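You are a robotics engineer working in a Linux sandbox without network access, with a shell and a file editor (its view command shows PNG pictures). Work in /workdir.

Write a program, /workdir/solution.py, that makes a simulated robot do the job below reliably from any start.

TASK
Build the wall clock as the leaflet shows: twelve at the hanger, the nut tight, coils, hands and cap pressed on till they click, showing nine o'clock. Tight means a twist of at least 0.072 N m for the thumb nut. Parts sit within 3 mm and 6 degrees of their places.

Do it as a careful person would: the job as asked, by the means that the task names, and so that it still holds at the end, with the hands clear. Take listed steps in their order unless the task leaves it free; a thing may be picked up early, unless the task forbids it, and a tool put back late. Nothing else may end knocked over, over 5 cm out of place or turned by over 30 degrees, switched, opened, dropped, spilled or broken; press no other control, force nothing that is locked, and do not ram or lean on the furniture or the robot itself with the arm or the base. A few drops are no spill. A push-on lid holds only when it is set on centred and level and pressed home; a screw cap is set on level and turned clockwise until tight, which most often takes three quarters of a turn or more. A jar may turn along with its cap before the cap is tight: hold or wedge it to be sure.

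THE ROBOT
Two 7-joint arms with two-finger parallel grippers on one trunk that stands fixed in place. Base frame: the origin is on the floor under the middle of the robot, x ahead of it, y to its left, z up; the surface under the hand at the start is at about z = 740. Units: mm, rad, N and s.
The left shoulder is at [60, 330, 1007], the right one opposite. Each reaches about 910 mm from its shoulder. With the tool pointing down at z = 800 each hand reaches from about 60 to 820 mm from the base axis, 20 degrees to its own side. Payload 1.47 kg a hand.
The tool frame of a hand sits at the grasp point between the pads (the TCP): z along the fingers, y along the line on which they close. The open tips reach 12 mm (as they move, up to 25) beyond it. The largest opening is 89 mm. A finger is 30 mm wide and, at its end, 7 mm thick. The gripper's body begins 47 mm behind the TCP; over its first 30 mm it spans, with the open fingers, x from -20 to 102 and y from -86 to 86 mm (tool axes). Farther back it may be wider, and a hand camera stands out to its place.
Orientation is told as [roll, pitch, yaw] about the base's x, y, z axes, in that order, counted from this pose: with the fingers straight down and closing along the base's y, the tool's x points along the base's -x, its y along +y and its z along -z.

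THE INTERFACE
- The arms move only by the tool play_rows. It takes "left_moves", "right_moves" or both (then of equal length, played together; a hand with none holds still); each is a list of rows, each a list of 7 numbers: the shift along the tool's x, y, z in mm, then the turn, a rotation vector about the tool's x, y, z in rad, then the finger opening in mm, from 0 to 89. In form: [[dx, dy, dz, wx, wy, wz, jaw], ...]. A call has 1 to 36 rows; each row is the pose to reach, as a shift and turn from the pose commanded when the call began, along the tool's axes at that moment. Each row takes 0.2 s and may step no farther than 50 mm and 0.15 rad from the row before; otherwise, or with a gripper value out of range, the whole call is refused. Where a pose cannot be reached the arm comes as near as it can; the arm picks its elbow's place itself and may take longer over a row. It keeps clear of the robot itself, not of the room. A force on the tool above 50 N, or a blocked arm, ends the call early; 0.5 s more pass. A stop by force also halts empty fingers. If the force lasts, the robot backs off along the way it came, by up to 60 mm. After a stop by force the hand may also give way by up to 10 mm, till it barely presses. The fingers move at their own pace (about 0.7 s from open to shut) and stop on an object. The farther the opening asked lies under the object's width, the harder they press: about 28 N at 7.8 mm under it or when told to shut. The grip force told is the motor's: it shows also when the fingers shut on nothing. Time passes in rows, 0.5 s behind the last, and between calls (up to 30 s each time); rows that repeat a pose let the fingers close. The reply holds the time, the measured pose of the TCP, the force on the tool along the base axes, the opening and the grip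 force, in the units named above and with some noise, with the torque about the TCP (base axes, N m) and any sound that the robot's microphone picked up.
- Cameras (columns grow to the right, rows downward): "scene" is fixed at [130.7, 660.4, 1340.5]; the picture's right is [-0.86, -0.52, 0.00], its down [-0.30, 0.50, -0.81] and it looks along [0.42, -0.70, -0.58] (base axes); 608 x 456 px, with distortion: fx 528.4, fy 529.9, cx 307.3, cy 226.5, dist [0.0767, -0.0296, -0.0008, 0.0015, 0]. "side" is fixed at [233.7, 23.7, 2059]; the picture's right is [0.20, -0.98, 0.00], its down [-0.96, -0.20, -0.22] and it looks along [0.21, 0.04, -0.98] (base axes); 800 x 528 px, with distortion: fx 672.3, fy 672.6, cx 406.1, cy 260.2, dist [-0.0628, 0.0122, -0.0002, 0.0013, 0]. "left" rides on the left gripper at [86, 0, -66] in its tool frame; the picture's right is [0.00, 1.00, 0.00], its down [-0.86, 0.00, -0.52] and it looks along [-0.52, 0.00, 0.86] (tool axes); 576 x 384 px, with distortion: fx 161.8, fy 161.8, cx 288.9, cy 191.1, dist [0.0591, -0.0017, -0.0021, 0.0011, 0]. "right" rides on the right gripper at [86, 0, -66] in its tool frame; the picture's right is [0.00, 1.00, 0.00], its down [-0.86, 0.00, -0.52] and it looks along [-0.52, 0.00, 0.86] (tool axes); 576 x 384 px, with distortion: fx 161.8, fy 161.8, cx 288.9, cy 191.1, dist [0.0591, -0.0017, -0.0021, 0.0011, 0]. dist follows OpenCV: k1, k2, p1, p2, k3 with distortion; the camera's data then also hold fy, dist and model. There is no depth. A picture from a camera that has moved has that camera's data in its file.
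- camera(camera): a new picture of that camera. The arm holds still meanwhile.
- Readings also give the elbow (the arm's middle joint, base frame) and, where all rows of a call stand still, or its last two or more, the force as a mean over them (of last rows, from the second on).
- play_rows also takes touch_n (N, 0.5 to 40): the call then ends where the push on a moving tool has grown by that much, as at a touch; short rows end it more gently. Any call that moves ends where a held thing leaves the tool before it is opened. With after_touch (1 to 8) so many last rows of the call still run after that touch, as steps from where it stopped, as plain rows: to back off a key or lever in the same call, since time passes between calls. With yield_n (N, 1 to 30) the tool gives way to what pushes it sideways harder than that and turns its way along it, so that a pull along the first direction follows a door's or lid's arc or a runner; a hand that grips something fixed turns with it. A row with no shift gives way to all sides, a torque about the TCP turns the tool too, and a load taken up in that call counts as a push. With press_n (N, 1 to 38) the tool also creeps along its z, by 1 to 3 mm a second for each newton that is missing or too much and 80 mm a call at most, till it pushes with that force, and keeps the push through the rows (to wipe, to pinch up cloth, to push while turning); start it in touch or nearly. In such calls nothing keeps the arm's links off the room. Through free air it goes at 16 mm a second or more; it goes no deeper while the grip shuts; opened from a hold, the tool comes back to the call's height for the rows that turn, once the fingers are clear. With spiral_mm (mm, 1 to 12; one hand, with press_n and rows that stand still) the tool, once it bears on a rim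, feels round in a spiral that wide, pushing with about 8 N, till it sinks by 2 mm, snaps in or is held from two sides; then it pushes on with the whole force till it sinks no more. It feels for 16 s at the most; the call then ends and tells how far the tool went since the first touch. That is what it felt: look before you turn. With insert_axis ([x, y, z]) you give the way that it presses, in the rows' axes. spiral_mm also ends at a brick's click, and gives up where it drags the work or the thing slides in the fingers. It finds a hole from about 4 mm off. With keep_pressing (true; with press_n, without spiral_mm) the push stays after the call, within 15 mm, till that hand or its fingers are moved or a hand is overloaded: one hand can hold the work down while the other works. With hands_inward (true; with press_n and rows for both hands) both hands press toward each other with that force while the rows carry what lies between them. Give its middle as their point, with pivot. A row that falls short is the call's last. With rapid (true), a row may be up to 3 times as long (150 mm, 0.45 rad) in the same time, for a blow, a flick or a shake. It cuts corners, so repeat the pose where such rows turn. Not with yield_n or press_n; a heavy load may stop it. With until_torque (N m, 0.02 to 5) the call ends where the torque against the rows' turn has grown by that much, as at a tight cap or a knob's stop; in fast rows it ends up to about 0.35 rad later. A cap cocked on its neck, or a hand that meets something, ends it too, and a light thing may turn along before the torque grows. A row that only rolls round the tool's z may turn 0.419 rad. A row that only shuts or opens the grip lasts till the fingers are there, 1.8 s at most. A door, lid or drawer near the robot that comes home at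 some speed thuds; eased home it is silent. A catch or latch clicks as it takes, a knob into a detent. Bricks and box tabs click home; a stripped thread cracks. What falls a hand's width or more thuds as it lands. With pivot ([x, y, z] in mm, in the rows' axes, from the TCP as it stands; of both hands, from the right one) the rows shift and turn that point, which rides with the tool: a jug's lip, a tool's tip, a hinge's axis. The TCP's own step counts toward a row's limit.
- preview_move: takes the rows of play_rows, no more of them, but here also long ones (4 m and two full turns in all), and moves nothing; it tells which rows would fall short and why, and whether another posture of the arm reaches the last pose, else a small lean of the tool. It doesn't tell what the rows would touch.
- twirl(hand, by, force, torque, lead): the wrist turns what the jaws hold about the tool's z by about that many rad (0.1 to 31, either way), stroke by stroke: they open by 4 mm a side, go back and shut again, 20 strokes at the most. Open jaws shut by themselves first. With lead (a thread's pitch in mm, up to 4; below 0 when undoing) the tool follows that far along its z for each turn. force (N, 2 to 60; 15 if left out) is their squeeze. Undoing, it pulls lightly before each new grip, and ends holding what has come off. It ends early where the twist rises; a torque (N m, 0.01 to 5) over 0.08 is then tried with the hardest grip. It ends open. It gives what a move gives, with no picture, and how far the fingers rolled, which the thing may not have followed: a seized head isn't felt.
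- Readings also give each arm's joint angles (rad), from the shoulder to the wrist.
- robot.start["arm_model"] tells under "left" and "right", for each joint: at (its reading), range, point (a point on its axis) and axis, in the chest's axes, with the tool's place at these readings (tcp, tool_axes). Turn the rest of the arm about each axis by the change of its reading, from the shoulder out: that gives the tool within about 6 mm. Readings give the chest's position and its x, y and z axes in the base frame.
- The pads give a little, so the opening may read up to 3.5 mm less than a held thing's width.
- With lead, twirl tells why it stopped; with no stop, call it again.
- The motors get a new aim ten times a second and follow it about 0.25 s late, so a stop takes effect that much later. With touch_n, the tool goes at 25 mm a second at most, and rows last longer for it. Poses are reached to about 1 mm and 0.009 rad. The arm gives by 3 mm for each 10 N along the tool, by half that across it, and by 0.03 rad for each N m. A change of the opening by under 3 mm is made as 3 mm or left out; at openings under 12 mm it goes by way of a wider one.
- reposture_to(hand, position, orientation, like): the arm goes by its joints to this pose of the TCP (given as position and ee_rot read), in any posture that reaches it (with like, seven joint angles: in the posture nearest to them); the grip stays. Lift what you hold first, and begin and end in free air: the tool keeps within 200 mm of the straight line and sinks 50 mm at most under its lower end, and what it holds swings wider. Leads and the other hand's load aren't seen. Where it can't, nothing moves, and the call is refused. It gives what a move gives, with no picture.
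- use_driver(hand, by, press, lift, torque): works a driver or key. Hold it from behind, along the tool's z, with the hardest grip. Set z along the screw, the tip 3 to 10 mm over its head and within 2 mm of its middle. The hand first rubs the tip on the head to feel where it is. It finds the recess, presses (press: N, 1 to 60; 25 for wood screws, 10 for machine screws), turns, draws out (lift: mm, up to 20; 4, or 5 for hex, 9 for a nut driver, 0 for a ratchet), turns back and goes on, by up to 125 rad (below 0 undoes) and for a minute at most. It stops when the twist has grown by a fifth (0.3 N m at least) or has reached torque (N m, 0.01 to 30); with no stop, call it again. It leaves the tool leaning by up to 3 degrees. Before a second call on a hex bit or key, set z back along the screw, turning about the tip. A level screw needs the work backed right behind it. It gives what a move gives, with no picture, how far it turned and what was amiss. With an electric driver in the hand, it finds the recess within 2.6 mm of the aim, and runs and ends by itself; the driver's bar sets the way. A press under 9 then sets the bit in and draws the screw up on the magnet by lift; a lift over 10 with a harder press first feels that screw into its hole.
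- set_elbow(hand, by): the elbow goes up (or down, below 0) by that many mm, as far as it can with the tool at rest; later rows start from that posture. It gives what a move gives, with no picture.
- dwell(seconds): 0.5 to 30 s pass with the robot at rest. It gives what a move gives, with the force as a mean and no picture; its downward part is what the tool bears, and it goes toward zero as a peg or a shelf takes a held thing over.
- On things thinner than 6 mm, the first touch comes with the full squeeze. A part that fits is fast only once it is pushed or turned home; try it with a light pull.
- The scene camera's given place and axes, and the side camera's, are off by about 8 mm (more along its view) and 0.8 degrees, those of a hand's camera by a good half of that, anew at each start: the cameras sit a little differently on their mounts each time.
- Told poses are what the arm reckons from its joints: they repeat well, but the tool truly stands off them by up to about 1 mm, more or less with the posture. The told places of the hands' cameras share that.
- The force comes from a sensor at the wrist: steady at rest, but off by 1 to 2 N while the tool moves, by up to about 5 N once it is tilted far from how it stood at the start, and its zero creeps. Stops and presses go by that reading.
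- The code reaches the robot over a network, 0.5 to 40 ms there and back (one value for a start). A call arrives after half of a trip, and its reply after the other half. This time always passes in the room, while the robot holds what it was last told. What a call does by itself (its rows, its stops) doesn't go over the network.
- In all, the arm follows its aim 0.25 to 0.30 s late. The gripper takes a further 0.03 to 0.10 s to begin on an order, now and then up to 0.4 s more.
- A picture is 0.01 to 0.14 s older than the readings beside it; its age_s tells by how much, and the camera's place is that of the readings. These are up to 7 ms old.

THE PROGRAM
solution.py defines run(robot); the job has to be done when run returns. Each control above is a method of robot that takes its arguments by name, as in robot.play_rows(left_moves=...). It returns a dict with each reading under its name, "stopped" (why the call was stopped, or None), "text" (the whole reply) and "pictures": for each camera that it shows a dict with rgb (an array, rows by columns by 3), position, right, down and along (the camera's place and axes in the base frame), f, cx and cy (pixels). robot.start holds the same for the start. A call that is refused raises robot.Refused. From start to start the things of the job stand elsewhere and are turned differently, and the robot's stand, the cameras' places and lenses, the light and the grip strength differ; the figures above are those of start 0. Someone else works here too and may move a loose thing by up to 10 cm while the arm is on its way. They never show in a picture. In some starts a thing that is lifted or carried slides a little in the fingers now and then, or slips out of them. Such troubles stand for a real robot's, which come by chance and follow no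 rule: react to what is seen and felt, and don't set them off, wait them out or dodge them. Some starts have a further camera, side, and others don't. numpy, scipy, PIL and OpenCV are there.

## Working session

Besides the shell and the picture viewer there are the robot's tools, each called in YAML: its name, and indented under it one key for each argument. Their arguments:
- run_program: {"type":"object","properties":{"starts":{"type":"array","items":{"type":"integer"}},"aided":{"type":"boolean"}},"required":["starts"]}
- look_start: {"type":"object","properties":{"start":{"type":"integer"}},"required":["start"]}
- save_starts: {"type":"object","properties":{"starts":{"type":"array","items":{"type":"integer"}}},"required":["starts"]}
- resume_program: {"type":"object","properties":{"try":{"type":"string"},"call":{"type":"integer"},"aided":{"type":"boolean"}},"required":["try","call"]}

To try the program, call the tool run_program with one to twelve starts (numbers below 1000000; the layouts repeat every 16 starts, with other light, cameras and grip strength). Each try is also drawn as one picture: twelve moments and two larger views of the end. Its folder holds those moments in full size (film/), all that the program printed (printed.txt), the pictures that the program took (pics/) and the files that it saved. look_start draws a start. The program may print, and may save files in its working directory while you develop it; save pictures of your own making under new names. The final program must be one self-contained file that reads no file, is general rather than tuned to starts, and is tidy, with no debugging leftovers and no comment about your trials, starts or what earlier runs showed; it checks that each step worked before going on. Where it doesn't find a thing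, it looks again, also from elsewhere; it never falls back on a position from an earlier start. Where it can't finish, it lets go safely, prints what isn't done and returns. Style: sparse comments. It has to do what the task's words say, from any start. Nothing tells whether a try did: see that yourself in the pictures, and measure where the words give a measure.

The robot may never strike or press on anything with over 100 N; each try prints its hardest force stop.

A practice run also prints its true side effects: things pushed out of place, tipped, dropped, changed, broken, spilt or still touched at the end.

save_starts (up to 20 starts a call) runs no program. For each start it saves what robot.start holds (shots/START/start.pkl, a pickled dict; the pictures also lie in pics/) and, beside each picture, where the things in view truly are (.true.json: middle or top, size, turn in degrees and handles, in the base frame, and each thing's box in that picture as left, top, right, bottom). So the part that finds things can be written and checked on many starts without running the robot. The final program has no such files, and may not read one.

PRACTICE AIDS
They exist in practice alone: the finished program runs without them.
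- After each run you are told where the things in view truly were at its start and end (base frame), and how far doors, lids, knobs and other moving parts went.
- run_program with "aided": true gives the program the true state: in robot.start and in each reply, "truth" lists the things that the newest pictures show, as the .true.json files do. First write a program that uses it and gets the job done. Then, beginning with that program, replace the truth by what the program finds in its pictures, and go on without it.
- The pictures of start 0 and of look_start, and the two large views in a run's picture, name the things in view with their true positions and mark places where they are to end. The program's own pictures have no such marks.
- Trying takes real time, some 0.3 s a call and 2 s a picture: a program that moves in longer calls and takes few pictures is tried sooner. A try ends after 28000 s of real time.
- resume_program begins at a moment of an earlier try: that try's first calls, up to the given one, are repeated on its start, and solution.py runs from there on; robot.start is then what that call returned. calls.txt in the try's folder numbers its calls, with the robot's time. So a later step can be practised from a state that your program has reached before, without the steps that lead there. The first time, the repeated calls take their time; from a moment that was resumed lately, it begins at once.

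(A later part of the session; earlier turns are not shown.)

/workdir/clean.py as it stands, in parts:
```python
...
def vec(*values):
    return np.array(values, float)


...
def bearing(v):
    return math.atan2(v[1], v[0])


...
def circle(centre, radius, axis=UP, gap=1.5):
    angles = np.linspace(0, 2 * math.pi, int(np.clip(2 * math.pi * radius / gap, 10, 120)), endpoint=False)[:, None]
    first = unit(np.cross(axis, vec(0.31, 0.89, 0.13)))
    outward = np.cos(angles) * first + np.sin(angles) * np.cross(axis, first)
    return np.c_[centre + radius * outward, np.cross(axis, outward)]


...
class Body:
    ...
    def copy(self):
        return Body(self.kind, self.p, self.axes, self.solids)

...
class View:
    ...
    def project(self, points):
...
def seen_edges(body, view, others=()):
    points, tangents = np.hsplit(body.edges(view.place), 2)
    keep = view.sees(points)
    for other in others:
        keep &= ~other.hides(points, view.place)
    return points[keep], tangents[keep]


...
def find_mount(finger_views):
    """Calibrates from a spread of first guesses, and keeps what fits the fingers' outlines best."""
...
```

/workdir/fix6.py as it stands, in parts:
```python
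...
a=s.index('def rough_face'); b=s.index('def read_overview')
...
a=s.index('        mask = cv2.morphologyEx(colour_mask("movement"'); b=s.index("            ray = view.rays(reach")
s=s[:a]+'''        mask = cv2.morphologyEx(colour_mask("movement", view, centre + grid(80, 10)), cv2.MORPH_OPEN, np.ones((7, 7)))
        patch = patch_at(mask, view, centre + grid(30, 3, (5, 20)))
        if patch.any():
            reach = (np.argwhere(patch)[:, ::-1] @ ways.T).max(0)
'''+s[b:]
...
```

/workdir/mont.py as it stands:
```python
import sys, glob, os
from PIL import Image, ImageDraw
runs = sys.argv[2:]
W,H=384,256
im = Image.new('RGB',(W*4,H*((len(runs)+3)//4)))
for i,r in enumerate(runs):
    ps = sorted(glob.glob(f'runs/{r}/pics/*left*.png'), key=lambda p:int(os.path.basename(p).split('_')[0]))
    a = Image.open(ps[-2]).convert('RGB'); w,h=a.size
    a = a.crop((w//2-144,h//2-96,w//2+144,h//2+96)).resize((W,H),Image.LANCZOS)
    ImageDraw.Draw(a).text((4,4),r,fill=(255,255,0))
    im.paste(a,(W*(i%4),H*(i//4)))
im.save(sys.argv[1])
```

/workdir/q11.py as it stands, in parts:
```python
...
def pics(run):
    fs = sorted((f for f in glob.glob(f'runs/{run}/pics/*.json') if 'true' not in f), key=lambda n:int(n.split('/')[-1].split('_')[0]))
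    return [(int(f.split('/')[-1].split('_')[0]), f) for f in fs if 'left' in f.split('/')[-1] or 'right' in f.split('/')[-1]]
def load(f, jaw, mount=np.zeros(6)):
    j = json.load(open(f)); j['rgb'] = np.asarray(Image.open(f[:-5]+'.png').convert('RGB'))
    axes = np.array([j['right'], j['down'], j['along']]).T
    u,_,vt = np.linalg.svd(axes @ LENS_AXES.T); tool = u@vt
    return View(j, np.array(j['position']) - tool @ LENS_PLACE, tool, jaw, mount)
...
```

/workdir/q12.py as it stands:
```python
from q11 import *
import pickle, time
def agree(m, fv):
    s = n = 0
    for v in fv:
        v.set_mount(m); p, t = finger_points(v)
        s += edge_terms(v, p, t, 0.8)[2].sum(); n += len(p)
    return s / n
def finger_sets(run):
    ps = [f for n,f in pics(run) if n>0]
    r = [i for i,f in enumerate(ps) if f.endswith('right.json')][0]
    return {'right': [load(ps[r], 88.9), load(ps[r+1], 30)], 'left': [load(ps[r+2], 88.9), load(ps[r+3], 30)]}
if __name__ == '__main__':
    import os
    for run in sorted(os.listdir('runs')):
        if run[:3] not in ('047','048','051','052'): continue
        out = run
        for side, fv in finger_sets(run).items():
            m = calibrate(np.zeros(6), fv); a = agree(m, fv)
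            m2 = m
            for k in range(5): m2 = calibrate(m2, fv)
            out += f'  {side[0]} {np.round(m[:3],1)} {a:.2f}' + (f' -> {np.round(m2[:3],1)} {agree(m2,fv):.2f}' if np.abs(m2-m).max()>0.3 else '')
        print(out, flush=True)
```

```bash
cd /workdir && cat > q15.py <<'E'
from q11 import *
from q12 import finger_sets
from tools import montage
def crop(v, centre, bodies=(), half=40, s=4):
    u = v.project(centre).astype(int); im = cv2.copyMakeBorder(v.rgb, 200, 200, 200, 200, 0)
    im = im[u[1] + 200 - half:u[1] + 200 + half, u[0] + 200 - half:u[0] + 200 + half]
    im = cv2.resize(np.uint8(im), None, fx=s, fy=s, interpolation=cv2.INTER_CUBIC)[:, :, ::-1].copy()
    for b in bodies:
        for p in v.project(seen_edges(b, v)[0]):
            q = ((p - u + half + .5) * s).astype(int); cv2.circle(im, tuple(map(int, q)), 1, (0, 255, 255), -1)
    return im
if __name__ == '__main__':
    run = '062_start8010'; m = find_mount(finger_sets(run)['left']); P = dict(pics(run)); ims = []
    for n in (438, 472, 504, 534, 569, 602):
        v = load(P[n], 13.8, m); ims.append(crop(v, v.tcp + v.tool @ vec(0, 0, 23), half=32, s=8))
        print(n, v.tcp, np.degrees(bearing(v.tool[:, 0])).round(1))
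    cv2.imwrite('v/a.png', np.vstack([np.hstack(ims[:3]), np.hstack(ims[3:])]))
E
python3 q15.py
```

```text
438 [608.63 141.81 843.34] -89.8
472 [608.43 140.75 843.2 ] -89.9
504 [608.54 141.9  843.02] -89.7
534 [608.84 141.73 843.81] -89.9
569 [609.18 141.99 843.71] 90.2
602 [608.54 141.97 843.07] 89.8
```

View /workdir/v/a.png

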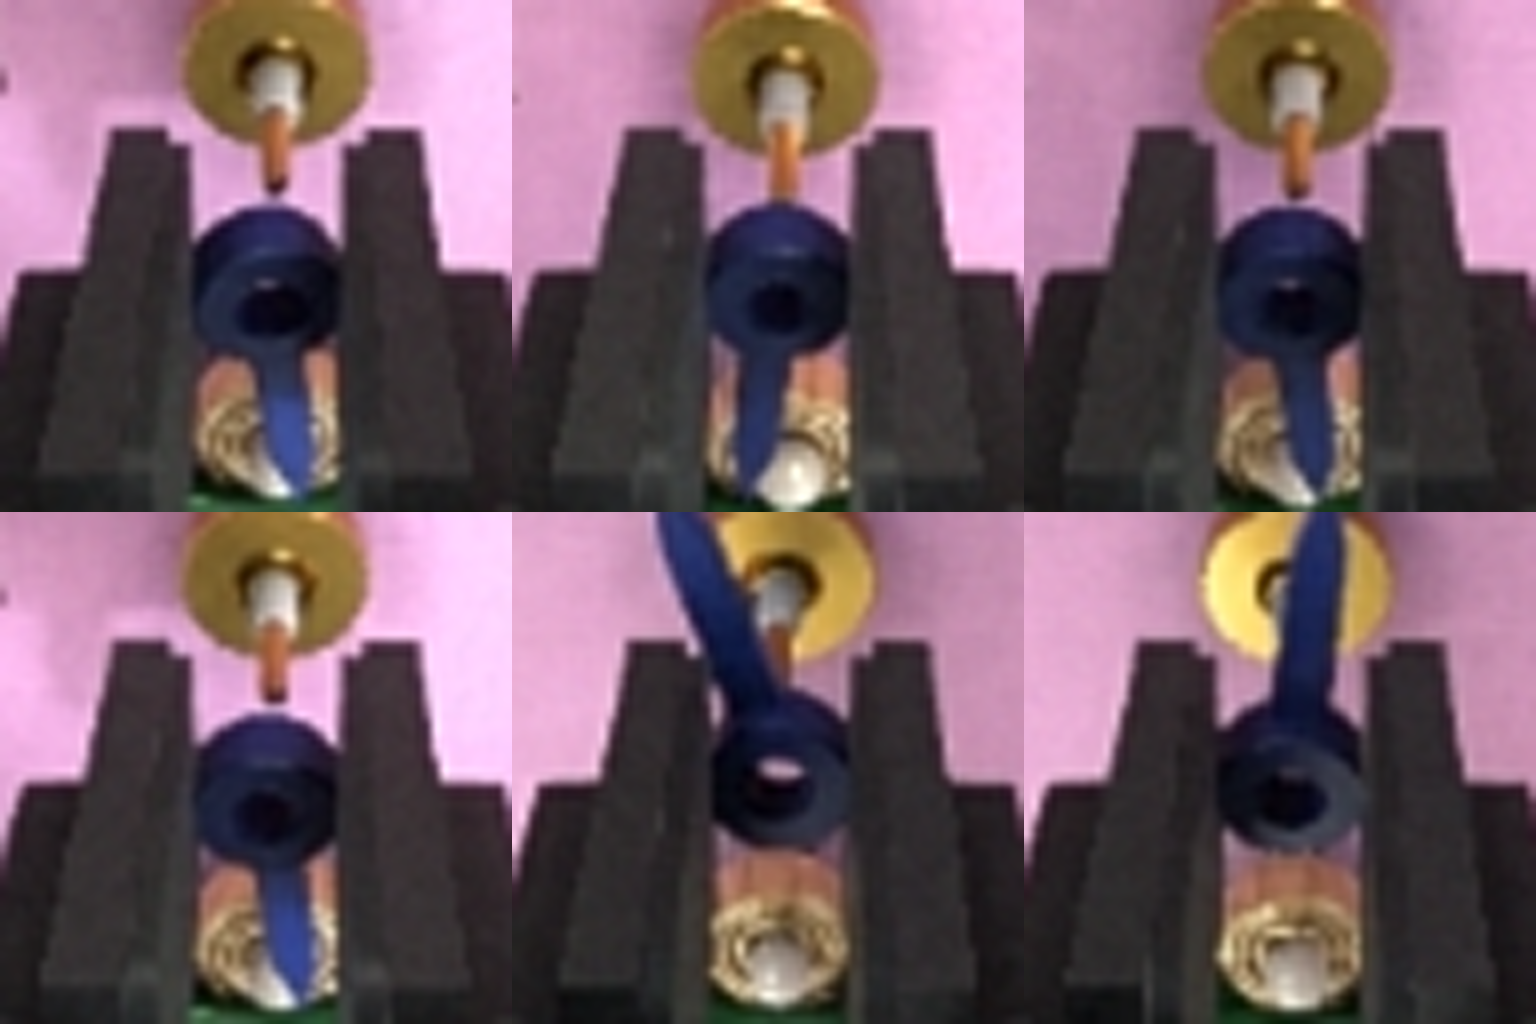

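```bash
cd /workdir && md5sum solution.py bak_final/solution_062.py && wc -l solution.py p*_*.py && python3 mont.py v/ends062.png $(ls runs | grep '^062_') && grep -n "def held_as_seen" -A60 p6_read.py
```

```text
fcda6deba455f128664eb8dc3597dffa  solution.py
fcda6deba455f128664eb8dc3597dffa  bak_final/solution_062.py
  1963 solution.py
   120 p1_base.py
   170 p2_shapes.py
   180 p3_view.py
   166 p4_arm.py
   291 p5_find.py
   348 p6_bench.py
   162 p6_read.py
   526 p7_job.py
  3926 total
131:def held_as_seen(body, view):
132-    """How the part lies in the fingers, where it can have sunk and turned but hardly shifted."""
133-    kind, sinks = body.kind, np.arange(-12, 3, 0.4)[:, None] * UP
134-    if kind == "dial":
135-        seen = fit(body.copy(), [view], (3, 2, 1.2, 0.8, 0.8))
136-    else:
137-        turning, point = kind in (*POINTING, "movement"), body.world(GRIPS[kind][1])
138-        turns = np.radians(np.arange(-30, 31, 2)) if turning else [0]
139-        seen = best_of(slide(Body(kind, body.p, spin(UP * turn) @ body.axes), [view], sinks) for turn in turns)
140-        hinges = [hinge(seen, point, axis) for axis in (UP, view.tool[:, 1]) if turning]
141-        fit(seen, [view], (1.5, 1, 0.8), np.array([FREE[2], np.r_[view.tool[:, 1], 0, 0, 0], *hinges]))
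142-    askew = seen.tilt > rad(6) or abs(wrap(seen.yaw - body.yaw)) > rad(14)
143-    if askew or seen.score < 0.2 or np.linalg.norm(seen.p - body.p) > (7 if kind == "movement" else 2.8):
144-        raise Trouble(f"the {NAMES[kind]} has slid in the fingers")
145-    if kind in ("dial", "movement"):
146-        return seen
147-    return Body(kind, vec(*body.p[:2], seen.p[2]), spin(UP * seen.yaw))
148-
149-
150-def on_post(kind, seat, views, clock):
151-    """The part, if it is seen on or over its seat."""
152-    yaws = np.radians(np.arange(0, 360, 4)) if kind in POINTING else [0]
153-    shifts = grid(0.7, 0.7, np.arange(-1, 10, 0.6))
154-    body = best_of(slide(Body(kind, seat, spin(UP * yaw)), views, shifts, [clock]) for yaw in yaws)
155-    fit(body, views, (1.2, 0.8, 0.8), UPRIGHT, [clock])
156-    body.p[2] = max(body.p[2], seat[2])
157-    return body if body.score > (0.32 if kind == "cap" else 0.22) else None
158-
159-
160-def topped(nut, top):
161-    """The nut looks the same either way up, so it is turned to match the way its top was last known to point."""
162-    return nut if nut.axes[:, 2] @ top >= 0 else Body("nut", nut.world(7.5 * UP), nut.axes @ spin(vec(math.pi, 0, 0)))
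```

View /workdir/v/ends062.png

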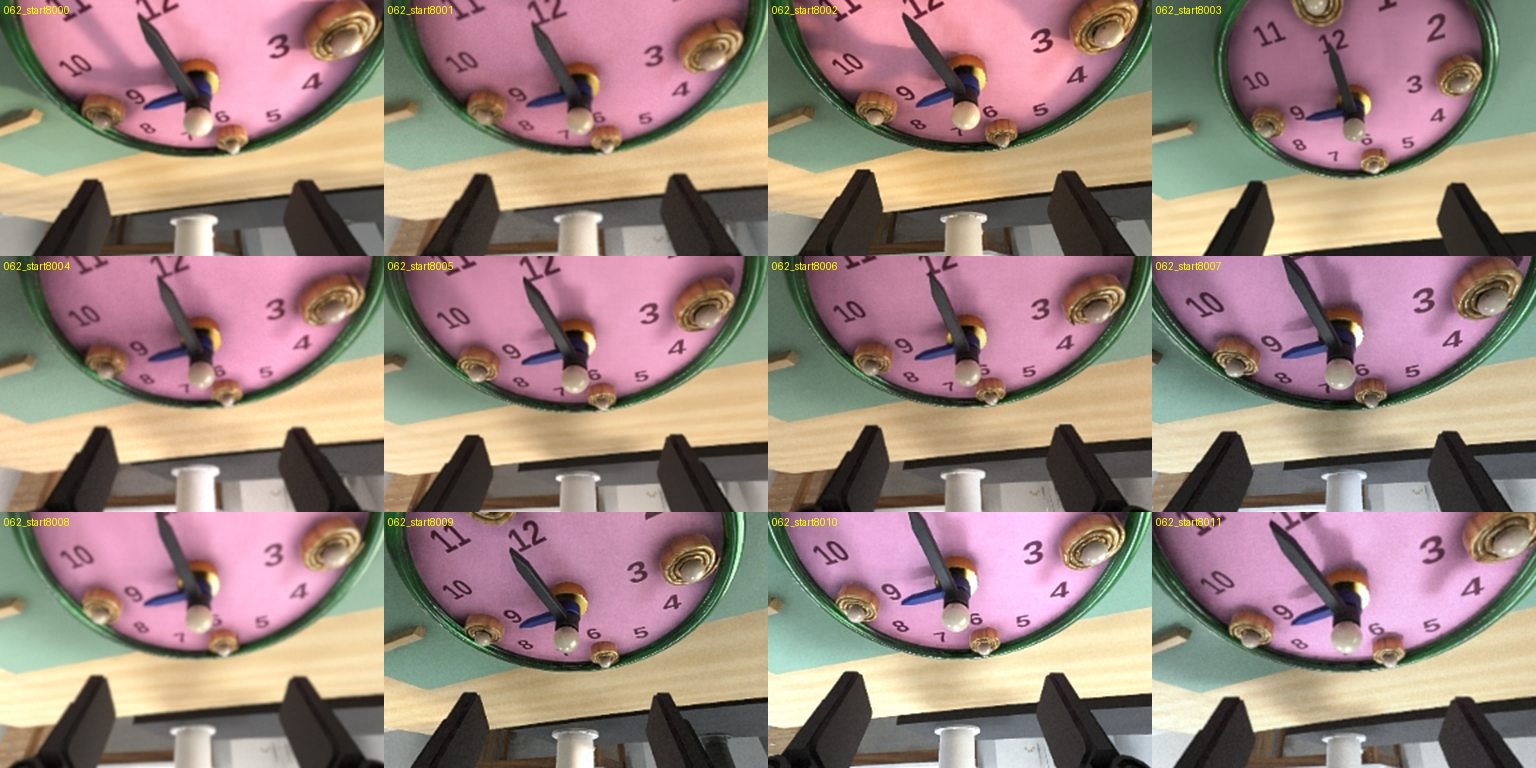

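```bash
cd /workdir && grep -n "^def \|^class \|    def " p7_job.py p6_bench.py p6_read.py p3_view.py | cut -c1-150; cat runs/062_start8010/printed.txt | cut -c1-200; cat q15.py | head -60
```

```text
p7_job.py:13:class Job:
p7_job.py:14:    def __init__(self, robot):
p7_job.py:19:    def go(self, arm, p, axes, jaw=None):
p7_job.py:25:    def park(self, arm):
p7_job.py:30:    def nearer(self, place):
p7_job.py:34:    def look_around(self, arm, target, count, offset=0.0, farther=1.0):
p7_job.py:46:    def look_down(self, arm, eye, azimuth, tilt=0.0):
p7_job.py:54:    def prepare(self):
p7_job.py:72:    def overview(self, least=2, ignored=()):
p7_job.py:80:    def survey(self, wide=False):
p7_job.py:88:    def confirm(self, body, least):
p7_job.py:95:    def sight_face(self, recalibrate=False):
p7_job.py:107:    def sight_case(self):
p7_job.py:113:    def sight_post(self, pin):
p7_job.py:120:    def leads(self, kind, sweep):
p7_job.py:125:        def doubt(spot):
p7_job.py:132:    def find(self, kind):
p7_job.py:146:    def examine(self, kind, place, sweep):
p7_job.py:162:    def feel_cap(self, poses):
p7_job.py:179:    def seize(self, arm, body, p, axes, jaw, width):
p7_job.py:199:    def grasp(self, arm, grasp):
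p7_job.py:207:    def take(self, arm, grasp):
p7_job.py:211:    def release(self, arm, opening=6.0):
p7_job.py:217:    def nest(self, yaw):
p7_job.py:220:    def laying_pose(self, arm):
p7_job.py:230:    def lay_down(self, arm):
p7_job.py:245:    def expect(self, body):
p7_job.py:257:    def roll(self, body, arm, line, axes):
p7_job.py:264:    def drag(self, body, arm, line, axes):
p7_job.py:272:    def ferry(self, body, arm, grasp):
p7_job.py:276:    def fetch(self, kind, goals, body=None):
p7_job.py:288:    def shift(self, body):
p7_job.py:300:    def hover(self, goal, height):
p7_job.py:310:    def ease_in(self, p, play, slow):
p7_job.py:324:    def fit_movement(self):
p7_job.py:339:    def carry_face(self, goal):
p7_job.py:346:    def fit_face(self):
p7_job.py:363:    def fit_small(self, kind, pin=None):
p7_job.py:388:    def put_on(self, goals, post_height):
p7_job.py:407:    def push_home(self, goal):
p7_job.py:415:    def screw_down(self, seated):
p7_job.py:428:    def grasp_mounted(self, mounted, goals, grip=None):
p7_job.py:434:    def tighten(self, nut, goals):
p7_job.py:446:    def set_hand(self, hand, goal):
p7_job.py:452:        def swing(start, end):
p7_job.py:463:    def recover(self):
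p7_job.py:486:    def attempt(self, step, *arguments):
p7_job.py:502:    def finish(self):
p7_job.py:514:def run(robot):
p6_bench.py:15:def hand_points(jaw, closed, spare):
p6_bench.py:32:class Bench:
p6_bench.py:35:    def __init__(self):
p6_bench.py:40:    def level_at(self, points):
p6_bench.py:45:    def surroundings(self):
p6_bench.py:50:    def big_things(self):
p6_bench.py:53:    def screens(self, place):
p6_bench.py:57:    def peaks(self):
p6_bench.py:60:    def other_spots(self, body):
p6_bench.py:63:    def support(self, points, things=None):
p6_bench.py:74:    def room(self, points, without=None):
p6_bench.py:78:    def hand_fits(self, p, axes, jaw, closed, spare, without=None, margin=0.0):
p6_bench.py:86:    def arm_fits(self, arm, p, axes):
p6_bench.py:96:    def vantage(self, arm, target, azimuth, farther=1.0):
p6_bench.py:111:    def stages(self, arms, size):
p6_bench.py:142:def on_edge(body):
p6_bench.py:146:def grip_of(body):
p6_bench.py:153:class Grasp:
p6_bench.py:154:    def __init__(self, body, axes, across, depth, spare, grip=None):
p6_bench.py:160:    def fits(self, bench):
p6_bench.py:165:def tool_for(held, goal):
p6_bench.py:171:def closing_lines(body):
p6_bench.py:188:def pitched(closing, tilt):
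p6_bench.py:193:def lay_costs(arm, held, width):
p6_bench.py:206:def plan_fitting(bench, arm, body, goals, grip=None):
p6_bench.py:223:def seat_for(bench, arm, held, goals, without=None):
p6_bench.py:234:def plan_ferry(bench, arms, body):
p6_bench.py:260:def toppling(body):
p6_bench.py:268:def plan_laying(bench, arm, stages):
p6_bench.py:283:def plan_feeling(bench, arms, cap):
p6_bench.py:297:def plan_rolling(bench, arms, body):
p6_bench.py:319:def plan_dragging(bench, arms, body):
p6_bench.py:338:def plan_pinch(bench, arm, goal):
p6_read.py:3:def rough_face(centre, views):
p6_read.py:16:    def misses(pose):
p6_read.py:27:def read_overview(bench, views, ignored=()):
p6_read.py:60:def rough_movement(place):
p6_read.py:64:def grey_lump(bench, plan, views, near):
p6_read.py:82:def blockers(bench):
p6_read.py:90:def read_survey(bench, views):
p6_read.py:96:def update_spots(bench, views, kind, place):
p6_read.py:105:def identify(bench, kind, place, views, sweep):
p6_read.py:114:def find_dial(face, views):
p6_read.py:127:def hinge(body, point, axis):
p6_read.py:131:def held_as_seen(body, view):
p6_read.py:150:def on_post(kind, seat, views, clock):
p6_read.py:160:def topped(nut, top):
p3_view.py:5:def sample(image, pixels):
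p3_view.py:12:def finger_hulls(jaw):
p3_view.py:22:class View:
p3_view.py:23:    def __init__(self, picture, tcp, tool, jaw, mount):
p3_view.py:31:    def set_mount(self, mount):
p3_view.py:40:    def project(self, points):
p3_view.py:51:    def rays(self, pixels):
p3_view.py:56:    def sees(self, points):
p3_view.py:60:    def colours(self, points):
p3_view.py:64:    def tensor(self):
p3_view.py:73:    def soft_tensor(self):
p3_view.py:77:    def edge_normals(self, points, tangents):
p3_view.py:83:    def edge_offsets(self, points, tangents, reach):
p3_view.py:104:def edge_terms(view, points, tangents, reach):
p3_view.py:110:def seen_edges(body, view, others=()):
p3_view.py:122:def fit(body, views, reaches=(3, 2, 1.2, 0.8), freedom=FREE, others=()):
p3_view.py:141:def finger_points(view):
p3_view.py:147:def calibrate(mount, finger_views, dial=None, dial_views=()):
p3_view.py:171:def find_mount(finger_views):
p3_view.py:173:    def agreement(mount):
Once more, as the coil slipped in the fingers
Once more, as the hour hand has slid in the fingers
Once more, as the hour hand has slid in the fingers
Once more, as the hour hand has slid in the fingers
Once more, as the hour hand has slid in the fingers
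Once more, as the hour hand has slid in the fingers
The clock is built.
from q11 import *
from q12 import finger_sets
from tools import montage
def crop(v, centre, bodies=(), half=40, s=4):
    u = v.project(centre).astype(int); im = cv2.copyMakeBorder(v.rgb, 200, 200, 200, 200, 0)
    im = im[u[1] + 200 - half:u[1] + 200 + half, u[0] + 200 - half:u[0] + 200 + half]
    im = cv2.resize(np.uint8(im), None, fx=s, fy=s, interpolation=cv2.INTER_CUBIC)[:, :, ::-1].copy()
    for b in bodies:
        for p in v.project(seen_edges(b, v)[0]):
            q = ((p - u + half + .5) * s).astype(int); cv2.circle(im, tuple(map(int, q)), 1, (0, 255, 255), -1)
    return im
if __name__ == '__main__':
    run = '062_start8010'; m = find_mount(finger_sets(run)['left']); P = dict(pics(run)); ims = []
    for n in (438, 472, 504, 534, 569, 602):
        v = load(P[n], 13.8, m); ims.append(crop(v, v.tcp + v.tool @ vec(0, 0, 23), half=32, s=8))
        print(n, v.tcp, np.degrees(bearing(v.tool[:, 0])).round(1))
    cv2.imwrite('v/a.png', np.vstack([np.hstack(ims[:3]), np.hstack(ims[3:])]))
```

```bash
cd /workdir && cat p3_view.py | sed -n 1,180p
```

```text
FAINT = 0.04
TINTS = np.float32([[0.33, 0.33, 0.33], [0.8, 0, -0.8], [-0.4, 0.8, -0.4]])


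def sample(image, pixels):
    flat = np.asarray(pixels, np.float32).reshape(-1, 2)
    padded = np.vstack([flat, np.zeros((512 - len(flat) % 512, 2), np.float32)]).reshape(-1, 512, 2)
    values = cv2.remap(image, padded, None, cv2.INTER_LINEAR, borderMode=cv2.BORDER_REPLICATE)
    return values.reshape(-1, *image.shape[2:])[:len(flat)].reshape(np.shape(pixels)[:-1] + image.shape[2:])


def finger_hulls(jaw):
    half, tip = jaw / 2, tip_depth(jaw)
    blocks = [(16.5, [(half - 0.5, tip), (half + 7.5, tip), (half - 0.5, tip - 40), (half + 7.5, tip - 40)]),
              (13, [(half + 7, tip - 12), (half + 13, tip - 14), (half + 3, tip - 42), (half + 15, tip - 42)]),
              (18, [(half + 2, tip - 36), (half + 16, tip - 34), (half + 24, tip - 58), (64, -70), (9, -70)]),
              (28, [(0, -46), (50, -46), (0, -70), (50, -70)])]
    return [vec(*[(x, side * y, z) for y, z in corners for x in (-width, width)])
            for side in (1, -1) for width, corners in blocks]


class View:
    def __init__(self, picture, tcp, tool, jaw, mount):
        self.rgb = np.asarray(picture["rgb"])[..., :3].astype(np.float32)
        self.focal = vec(picture["f"], picture.get("fy", picture["f"]))
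        self.centre = vec(picture["cx"], picture["cy"])
        self.dist = np.asarray(picture.get("dist", np.zeros(5)), float)
        self.tcp, self.tool, self.jaw = tcp, tool, jaw
        self.set_mount(mount)

    def set_mount(self, mount):
        self.place = self.tcp + self.tool @ (LENS_PLACE + mount[:3])
        self.axes = self.tool @ spin(mount[3:6]) @ LENS_AXES
        self.open = np.zeros(self.rgb.shape[:2], np.uint8)
        self.open[4:-4, 4:-4] = 1
        for hull in finger_hulls(self.jaw):
            pixels = cv2.convexHull(np.int32(self.project(self.tcp + hull @ self.tool.T) * 16))
            cv2.fillConvexPoly(self.open, pixels, 0, shift=4)

    def project(self, points):
        local = (points - self.place) @ self.axes
        depth = np.maximum(local[..., 2], 1e-3)
        x, y = np.clip(local[..., 0] / depth, -3, 3), np.clip(local[..., 1] / depth, -3, 3)
        k1, k2, p1, p2, k3 = self.dist
        r2 = np.minimum(x * x + y * y, 9.0)
        gain = 1 + r2 * (k1 + r2 * (k2 + r2 * k3))
        u = x * gain + 2 * p1 * x * y + p2 * (r2 + 2 * x * x)
        v = y * gain + p1 * (r2 + 2 * y * y) + 2 * p2 * x * y
        return np.stack([u, v], -1) * self.focal + self.centre

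    def rays(self, pixels):
        flat = (np.asarray(pixels, float).reshape(-1, 1, 2) - self.centre) / self.focal
        flat = cv2.undistortPointsIter(flat, np.eye(3), self.dist, None, None, (3, 30, 1e-7)).reshape(-1, 2)
        return unit(np.c_[flat, np.ones(len(flat))] @ self.axes.T).reshape(np.shape(pixels)[:-1] + (3,))

    def sees(self, points):
        """Whether points are in the picture and not behind a finger."""
        return sample(self.open, self.project(points)) > 0

    def colours(self, points):
        return sample(self.rgb, self.project(points))

    @cached_property
    def tensor(self):
        """Squared relative contrast by doubled direction, at twice the picture's size."""
        fine = cv2.GaussianBlur(cv2.resize(self.rgb, None, fx=2, fy=2, interpolation=cv2.INTER_CUBIC), (0, 0), 1.1)
        light = cv2.GaussianBlur(fine.mean(2), (0, 0), 6) + 20
        fine = cv2.transform(fine, TINTS)
        gx, gy = cv2.Sobel(fine, -1, 1, 0) / 4, cv2.Sobel(fine, -1, 0, 1) / 4
        return np.dstack([(gx * gx - gy * gy).sum(2), 2 * (gx * gy).sum(2)]) / light[..., None] ** 2

    @cached_property
    def soft_tensor(self):
        size = np.linalg.norm(self.tensor, axis=-1, keepdims=True)
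        return cv2.resize(cv2.GaussianBlur(self.tensor / (size + 4 * FAINT ** 2), (0, 0), 1.5), None, fx=0.5, fy=0.5)

    def edge_normals(self, points, tangents):
        pixels = self.project(points)
        along = unit(self.project(points + 0.3 * tangents) - pixels + 1e-9)
        x, y = along[:, 1], -along[:, 0]
        return pixels, np.c_[x, y], np.c_[x * x - y * y, 2 * x * y]

    def edge_offsets(self, points, tangents, reach):
        """For each model edge point: the way across the edge, how far along it the picture's edge lies
        (mm), the pixels per mm, and how clear that edge is (0 to 1)."""
        across = unit(np.cross(points - self.place, tangents))
        pixels, normal, twice = self.edge_normals(points, tangents)
        scale = ((self.project(points + 0.3 * across) - pixels) * normal).sum(-1) / 0.3
        steps = np.arange(-math.ceil(reach * 3) - 1, math.ceil(reach * 3) + 2) / 2
        tensor = sample(self.tensor, 2 * (pixels[:, None] + steps[:, None] * normal[:, None]) + 0.5)
        energy = np.sqrt(np.maximum((tensor * twice[:, None]).sum(-1), 0))
        before, middle, after = energy[:, :-2], energy[:, 1:-1], energy[:, 2:]
        peak = (middle > before) & (middle >= after)
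        places = steps[1:-1] + 0.25 * (after - before) / np.maximum(2 * middle - before - after, 1e-9) * peak
        clear = peak * middle ** 2 / (middle ** 2 + FAINT ** 2)
        best = np.arange(len(points)), (clear * middle ** 0.3 * np.exp(-0.5 * (places / reach) ** 2)).argmax(1)
        return across * np.sign(scale)[:, None], places[best] / np.abs(scale), np.abs(scale), clear[best]


FINGER_EDGES = np.vstack([line((-14.4, 0.27, -20), (-14.4, 0.27, -7), 1), line((-10, 0.3, -1.15), (9, 0.3, -1.15), 1),
                          line((16, 3, -2.6), (16, 5.5, -2.6), 1), line((16, 6.8, -5), (16, 6.8, -13), 1)])


def edge_terms(view, points, tangents, reach):
    """Least-squares terms in pixels: the move of a point across its edge, the miss, and a weight."""
    across, offset, scale, clear = view.edge_offsets(points, tangents, reach)
    return across * scale[:, None], offset * scale, clear / (1 + (2 * offset * scale / reach) ** 2)


def seen_edges(body, view, others=()):
    points, tangents = np.hsplit(body.edges(view.place), 2)
    keep = view.sees(points)
    for other in others:
        keep &= ~other.hides(points, view.place)
    return points[keep], tangents[keep]


FREE = np.eye(6)
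SHIFTS, FLAT, UPRIGHT = FREE[:3], FREE[[0, 1, 5]], FREE[[0, 1, 2, 5]]


def fit(body, views, reaches=(3, 2, 1.2, 0.8), freedom=FREE, others=()):
    """Draws the body's edges onto those in the pictures; freedom's rows are the allowed shifts and turns."""
    for reach in reaches:
        middle = body.middle
        normal, push, agree, count = np.diag([1, 1, 1, 60, 60, 60]) * 0.5 / reach, np.zeros(6), 0.0, 1e-9
        for view in views:
            points, tangents = seen_edges(body, view, others)
            if len(points) > 3:
                across, miss, weight = edge_terms(view, points, tangents, reach)
                jac = np.c_[across, np.cross(points - middle, across)]
                normal, push = normal + jac.T @ (jac * weight[:, None]), push + jac.T @ (weight * miss)
                agree, count = agree + weight.sum(), count + len(points)
        step = freedom.T @ np.linalg.solve(freedom @ normal @ freedom.T, freedom @ push)
        body.axes = spin(step[3:]) @ body.axes
        body.p = body.p + middle + step[:3] - body.middle
        body.score = agree / count
    return body


def finger_points(view):
    rows = np.vstack([(FINGER_EDGES + vec(0, view.jaw / 2, tip_depth(view.jaw), 0, 0, 0)) * vec(1, side, 1, 1, side, 1)
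                      for side in (1, -1)])
    return view.tcp + rows[:, :3] @ view.tool.T, rows[:, 3:] @ view.tool.T


def calibrate(mount, finger_views, dial=None, dial_views=()):
    """The camera's shift and turn on its mount, from the fingers' outlines and the dial's holes."""
    level = dial.p[2] if dial else 0
    stiff = np.r_[[0.04] * 3, [1.2e4] * 3, 0, 0, 0.5, 0] + 1e-6
    for reach in ((8, 6, 4) if dial is None else ()) + (2.5, 2, 1.5, 1, 0.8):
        normal = np.diag(stiff)
        push = -stiff * np.r_[mount, 0, 0, dial.p[2] - level if dial else 0, 0]
        for view in [*finger_views, *dial_views]:
            view.set_mount(mount)
            on_dial = view in dial_views
            points, tangents = seen_edges(dial, view) if on_dial else finger_points(view)
            if len(points):
                across, miss, weight = edge_terms(view, points, tangents, reach)
                moved = np.c_[across, np.cross(points - dial.p, across)[:, 2]] if on_dial else np.zeros((len(miss), 4))
                jac = np.c_[-across @ view.tool, -np.cross(points - view.place, across) @ view.tool, moved]
                weight = weight * (0.3 if on_dial else 1.0)
                normal, push = normal + jac.T @ (jac * weight[:, None]), push + jac.T @ (weight * miss)
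        step = np.linalg.solve(normal, push)
        mount = mount + step[:6]
        if dial:
            dial.p, dial.axes = dial.p + step[6:9], spin(step[9] * UP) @ dial.axes
    return mount


def find_mount(finger_views):
    """Calibrates from a spread of first guesses, and keeps what fits the fingers' outlines best."""
    def agreement(mount):
        for view in finger_views:
            view.set_mount(mount)
        return sum(edge_terms(view, *finger_points(view), 0.8)[2].sum() for view in finger_views)

    return max((calibrate(np.r_[shift, 0, 0, 0], finger_views) for shift in grid(12, 4)), key=agreement)
```

```bash
cd /workdir && sed -n 176,212p p7_job.py; sed -n 274,526p p7_job.py
```

```text
            raise Trouble("the cap isn't felt where it was seen")
        return next(pose for pose in poses if (pose.tilt < LEVEL) == (height < 11.25))

    def seize(self, arm, body, p, axes, jaw, width):
        """Comes down on the part, looking once more that it is still there, and shuts the fingers."""
        closing, name = axes[:, 1], NAMES[body.kind]
        rise = unit(UP - closing * closing[2])
        self.go(arm, p + (36 if body.kind == "movement" else 24) * rise, axes, jaw)
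        check = fit(body.copy(), [arm.look()], (2, 1.2, 0.8), SHIFTS[:2])
        if check.score < (0.1 if body.kind == "cap" else 0.2) or np.linalg.norm(check.p - body.p) > 2.5:
            raise Trouble(f"the {name} has moved")
        if arm.lower(p) > 2.5:
            self.bench.snags.append((p, closing))
            raise Trouble(f"something is in the way of the fingers at the {name}")
        if arm.stopped:
            arm.move(arm.p + 0.7 * rise)
        arm.shut_on(body)
        if abs(arm.width - width) > 2.5:
            arm.grip(jaw)
            raise Trouble(f"the grip missed the {name}")
        arm.held, arm.held_width = body.within(arm.p, arm.axes), arm.width
        return rise

    def grasp(self, arm, grasp):
        rise = self.seize(arm, grasp.body, grasp.p, grasp.axes, grasp.jaw, grasp.width)
        arm.held.p[1] -= arm.held.world(grasp.point)[1]
        self.bench.spots = self.bench.other_spots(grasp.body)
        if grasp.body is self.bench.movement:
            self.bench.movement = None
        return rise

    def take(self, arm, grasp):
        rise = self.grasp(arm, grasp)
        arm.move(arm.aim + 20 * rise, step=8)

    def release(self, arm, opening=6.0):
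        body, arm.held = arm.carried, None
        self.lay_down(arm)

    def fetch(self, kind, goals, body=None):
        """Ends with the part upright in the left hand, after laying it over and nearer as often as need be."""
        for _ in range(7):
            body = body or self.find(kind)
            body = topped(body, self.nut_top) if kind == "nut" else body
            grasp = plan_fitting(self.bench, self.left, body, goals)
            if grasp:
                return self.take(self.left, grasp)
            self.shift(body)
            body = None
        raise Trouble(f"the {NAMES[kind]} won't lie upright")

    def shift(self, body):
        """A shadow next to the part can pass for a neighbour, so in the second round the fingers go by touch there."""
        means = (plan_rolling, self.roll), (plan_ferry, self.ferry), (plan_dragging, self.drag)
        for count in (2, 3):
            for plan, act in means[:count]:
                way = plan(self.bench, self.arms, body)
                if way:
                    return act(body, *way)
            self.bench.spots = [Spot(spot.p) if apart(spot.p, body.p) < 45 else spot for spot in self.bench.spots]
        self.misses.append((body.kind, body.middle))
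        raise Trouble(f"the fingers can't get at the {NAMES[body.kind]}")

    def hover(self, goal, height):
        """Brings the held part over its place and makes sure of how it lies in the fingers."""
        arm, self.offered = self.left, True
        p, axes = tool_for(arm.held, goal)
        self.go(arm, p + height * UP, axes)
        arm.held = held_as_seen(arm.carried, arm.look()).within(arm.p, arm.axes)
        p, axes = tool_for(arm.held, goal)
        arm.move(p + height * UP, axes)
        return p

    def ease_in(self, p, play, slow):
        """Lowers the held part; where it stands on the top of its post, it feels round lightly till it slips on."""
        arm = self.left
        for tried, radius in enumerate((1.0, 1.0, 2.0, 2.0, None)):
            if arm.lower(p - 1.5 * UP, slow, 3.0) - 1.5 < play + 0.3 * tried:
                return
            if radius:
                level = vec(*p[:2], arm.p[2])
                rows = [level + radius * share * heading(18 * share)
                        for share in np.sqrt(np.linspace(0, 1, 33))] + [level] * 2
                arm.play([(row, arm.aim_axes) for row in rows], press_n=3.0)
                p = vec(*arm.p[:2], p[2])
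        raise Trouble(f"the {NAMES[arm.held.kind]} doesn't go on")

    def fit_movement(self):
        bench, views = self.bench, self.sight_case()
        goal = Body("movement", bench.case.p + CASE_FLOOR * UP, bench.case.axes)
        if bench.movement_in:
            bench.movement = seen = fit(goal.copy(), views, others=[bench.case])
            if seen.score > 0.3 and np.linalg.norm(seen.p - goal.p) < 2.5 and seen.tilt < rad(3):
                return True
            bench.movement_in = False
            self.overview()
        self.fetch("movement", [goal])
        self.ease_in(self.hover(goal, 26), 2.0, 20)
        self.release(self.left, 10)
        bench.movement, bench.movement_in = goal, True
        return False

    def carry_face(self, goal):
        arm, face = self.left, self.bench.face
        self.seize(arm, Body("dial", face.p, face.axes), *plan_pinch(self.bench, arm, goal), 26, 8)
        arm.move(arm.aim + 40 * UP, step=8)
        self.ease_in(self.hover(goal, 46), 2.5, 18)
        self.expect(self.release(arm, 10))

    def fit_face(self):
        bench = self.bench
        self.sight_face()
        face, seat = bench.face, bench.case.p + FACE_SEAT * UP
        if apart(face.p, seat) > 165:
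            if not self.offered or self.fit_movement():
                self.carry_face(Body("dial", vec(*bench.movement.p[:2], seat[2]), bench.case.axes))
            return False
        level = abs(face.p[2] - seat[2]) < 2 and face.tilt < rad(1.5)
        if not (level and apart(face.p, seat) < 5 and abs(wrap(face.yaw - bench.case.yaw)) < rad(6)):
            self.carry_face(self.nest(face.yaw))
            return False
        posts = [Body("pin", pin) for pin in PINS] + [Body("shaft", SHAFT_PLACE)]
        bench.face = Body("face", vec(*face.p[:2], seat[2]), spin(UP * face.yaw), face.solids + posts)
        bench.movement, bench.face_on = None, True
        return True

    def fit_small(self, kind, pin=None):
        bench, arm, clock = self.bench, self.left, self.bench.face
        post, views = self.sight_post(pin)
        level = clock.p[2] + SEATS[kind][0]
        mounted = on_post(kind, vec(*post.p[:2], level), views, clock) if self.offered else None
        if not mounted:
            arm.fastened = False
            fit(slide(post, views, grid(1.5, 0.25), [clock]), views, (1.2, 0.8, 0.8), SHIFTS[:2], [clock])
        seat = vec(*(mounted or post).p[:2], level)
        yaws = clock.yaw + (vec(POINTING[kind]) if kind in POINTING else np.radians(np.arange(0, 360, 15)))
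        goals = [Body(kind, seat, spin(UP * yaw)) for yaw in yaws]
        if mounted:
            bench.spots = [spot for spot in bench.spots if apart(spot.p, seat) > 32]
        if arm.fastened and kind in POINTING and abs(wrap(mounted.yaw - yaws[0])) > rad(3.5):
            self.set_hand(mounted, goals[0])
        elif arm.fastened and (kind != "nut" or mounted.p[2] < level + 2.4):
            clock.solids = clock.solids + [Body(kind, seat, mounted.axes).within(clock.p, clock.axes)]
            return True
        elif mounted and kind == "nut" and self.nut_top[2] > 0:
            self.tighten(mounted, goals)
        else:
            self.fetch(kind, goals, mounted)
            self.put_on(goals, (9.6 if pin is not None else 32.4) - SEATS[kind][0])
        return False

    def put_on(self, goals, post_height):
        arm, kind = self.left, self.left.held.kind
        goal = seat_for(self.bench, arm, arm.held, goals)
        if goal is None:
            raise Trouble(f"the {NAMES[kind]} lies awkwardly in the fingers")
        p = self.hover(goal, post_height + 8)
        self.ease_in(p, SEATS[kind][1], 40)
        if kind == "nut" and arm.p[2] - p[2] < 2.5:
            arm.held = topped(arm.carried, -UP).within(arm.p, arm.axes)
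            raise Trouble("the nut slides over the thread, so it is upside down")
        if kind == "nut":
            return self.screw_down(p)
        if not arm.fastened:
            arm.grip(0)
            arm.press(22.0)
        self.release(arm)
        if not arm.fastened:
            self.push_home(goal)

    def push_home(self, goal):
        arm, (jaw, height) = self.left, PUSHES[goal.kind]
        p = goal.p + (height + tip_depth(jaw)) * UP
        arm.move(p + 20 * UP, jaw=jaw, step=10, hold=4)
        if arm.lower(p - UP, 10) < 5.5:
            arm.press(32.0)
        arm.move(arm.aim + 40 * UP, step=12)

    def screw_down(self, seated):
        """The tool drifts as it twirls, so it is centred often. A nut that never meets a stop is upside down."""
        arm, told = self.left, ""
        arm.held = None
        for _ in range(13):
            told += arm.read(self.robot.twirl(hand=arm.side, by=4.8, force=20.0, torque=0.1, lead=0.8))
            arm.grip(33)
            if arm.fastened:
                break
            arm.move(seated + 1.5 * UP, tool_axes(bearing(arm.axes[:, 0])), step=2, hold=1)
        self.nut_top = UP if "stopped" in told else -UP
        arm.move(arm.aim + 45 * UP, step=12)

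    def grasp_mounted(self, mounted, goals, grip=None):
        grasp = plan_fitting(self.bench, self.left, mounted, goals, grip)
        if not grasp:
            raise Trouble(f"the fingers can't get at the {NAMES[mounted.kind]}")
        self.grasp(self.left, grasp)

    def tighten(self, nut, goals):
        """Where a tight nut stands too high, the hanger has ridden up on a peg, so the clock is first drawn off it."""
        arm, case, seat = self.left, self.bench.case, goals[0].p
        self.grasp_mounted(nut, goals)
        if arm.fastened:
            seat, axes = vec(*case.p[:2], seat[2]), spin(UP * (case.yaw - self.bench.face.yaw)) @ arm.carried.axes
            for aside in (2.0, -2.0, 0.0):
                arm.move(*tool_for(arm.held, Body("nut", vec(*seat[:2], nut.p[2]) + aside * case.axes[:, 1], axes)),
                         step=1, hold=1)
        arm.fastened = False
        self.screw_down(tool_for(arm.held, Body("nut", seat, arm.carried.axes))[0])

    def set_hand(self, hand, goal):
        """A clock hand that has clicked on askew is turned by its pointer till it comes free, and then set right."""
        arm, error = self.left, wrap(goal.yaw - hand.yaw)
        self.grasp_mounted(hand, [goal], POINTER_GRIP)
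        hub = arm.carried.p

        def swing(start, end):
            yaws = np.linspace(start, end, 2 + int(abs(end - start) / rad(1.5)))
            arm.follow([tool_for(arm.held, Body(hand.kind, hub, spin(UP * yaw))) for yaw in (*yaws, end, end)])
            return end

        yaw = hand.yaw
        while arm.fastened and abs(yaw - hand.yaw) < rad(24):
            yaw = swing(yaw, yaw + math.copysign(rad(3.5), error))
        swing(yaw, hand.yaw + error)
        self.release(arm, 10)

    def recover(self):
        """Lays down what is still held, notes where a lost part fell, and lifts the hand clear."""
        arm, held = self.busy, self.busy and self.busy.held
        if held:
            arm.held = None
            arm.shut_on(held)
            peaks = self.bench.peaks()
            at_post = (peaks[apart(peaks, arm.p) < 25, 2] > arm.p[2] - 26).any()
            if not arm.fastened and arm.width > (arm.held_width - 2.5 if at_post else 1.2):
                arm.held, arm.held_width = held, arm.width
            else:
                if not arm.fastened:
                    self.expect(held.riding(arm.p, arm.axes))
                arm.grip(arm.width + 8)
        if arm and arm.aim[2] < 880:
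            arm.move(arm.aim + 40 * UP, step=10)
        if arm and arm.balked and not arm.held:
            arm.move(arm.aim + 80 * unit(PARKED[arm.side] - arm.aim), step=20)
        if held and arm.held:
            self.lay_down(arm)
        elif held and held.kind in ("dial", "movement"):
            self.overview(len(OVERVIEW))

    def attempt(self, step, *arguments):
        """A step looks whether its part is in place, and tries to put it there if not."""
        self.offered = self.left.fastened = troubled = False
        self.left.balked, self.right.balked, self.bench.snags = [], [], []
        for _ in range(14):
            try:
                if troubled:
                    self.recover()
                troubled = False
                if step(*arguments):
                    return
            except (Trouble, self.robot.Refused) as trouble:
                print("Once more, as", trouble)
                troubled = True
        raise Unfinished("it went wrong too often")

    def finish(self):
        for arm in self.arms:
            if arm.held:
                arm.held = None
                arm.lower(vec(*arm.aim[:2], TABLE + 20), 60, 3)
                arm.grip(arm.width + 10)
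                arm.move(arm.aim + 45 * UP, step=12)
        if self.busy:
            with contextlib.suppress(Trouble, self.robot.Refused):
                self.park(self.busy)


def run(robot):
    job = Job(robot)
    steps = [("finding the parts", job.prepare), ("movement", job.fit_movement), ("face", job.fit_face)]
    steps += [("coil", job.fit_small, "coil", pin) for pin in PINS]
    steps += [(NAMES[kind], job.fit_small, kind) for kind in ("nut", "hour", "minute", "cap")]
    try:
        while steps:
            job.attempt(*steps[0][1:])
            steps.pop(0)
        print("The clock is built.")
    except Unfinished as reason:
        print(f"Stopped, as {reason}. Not done:", ", ".join(step[0] for step in steps))
    job.finish()
```

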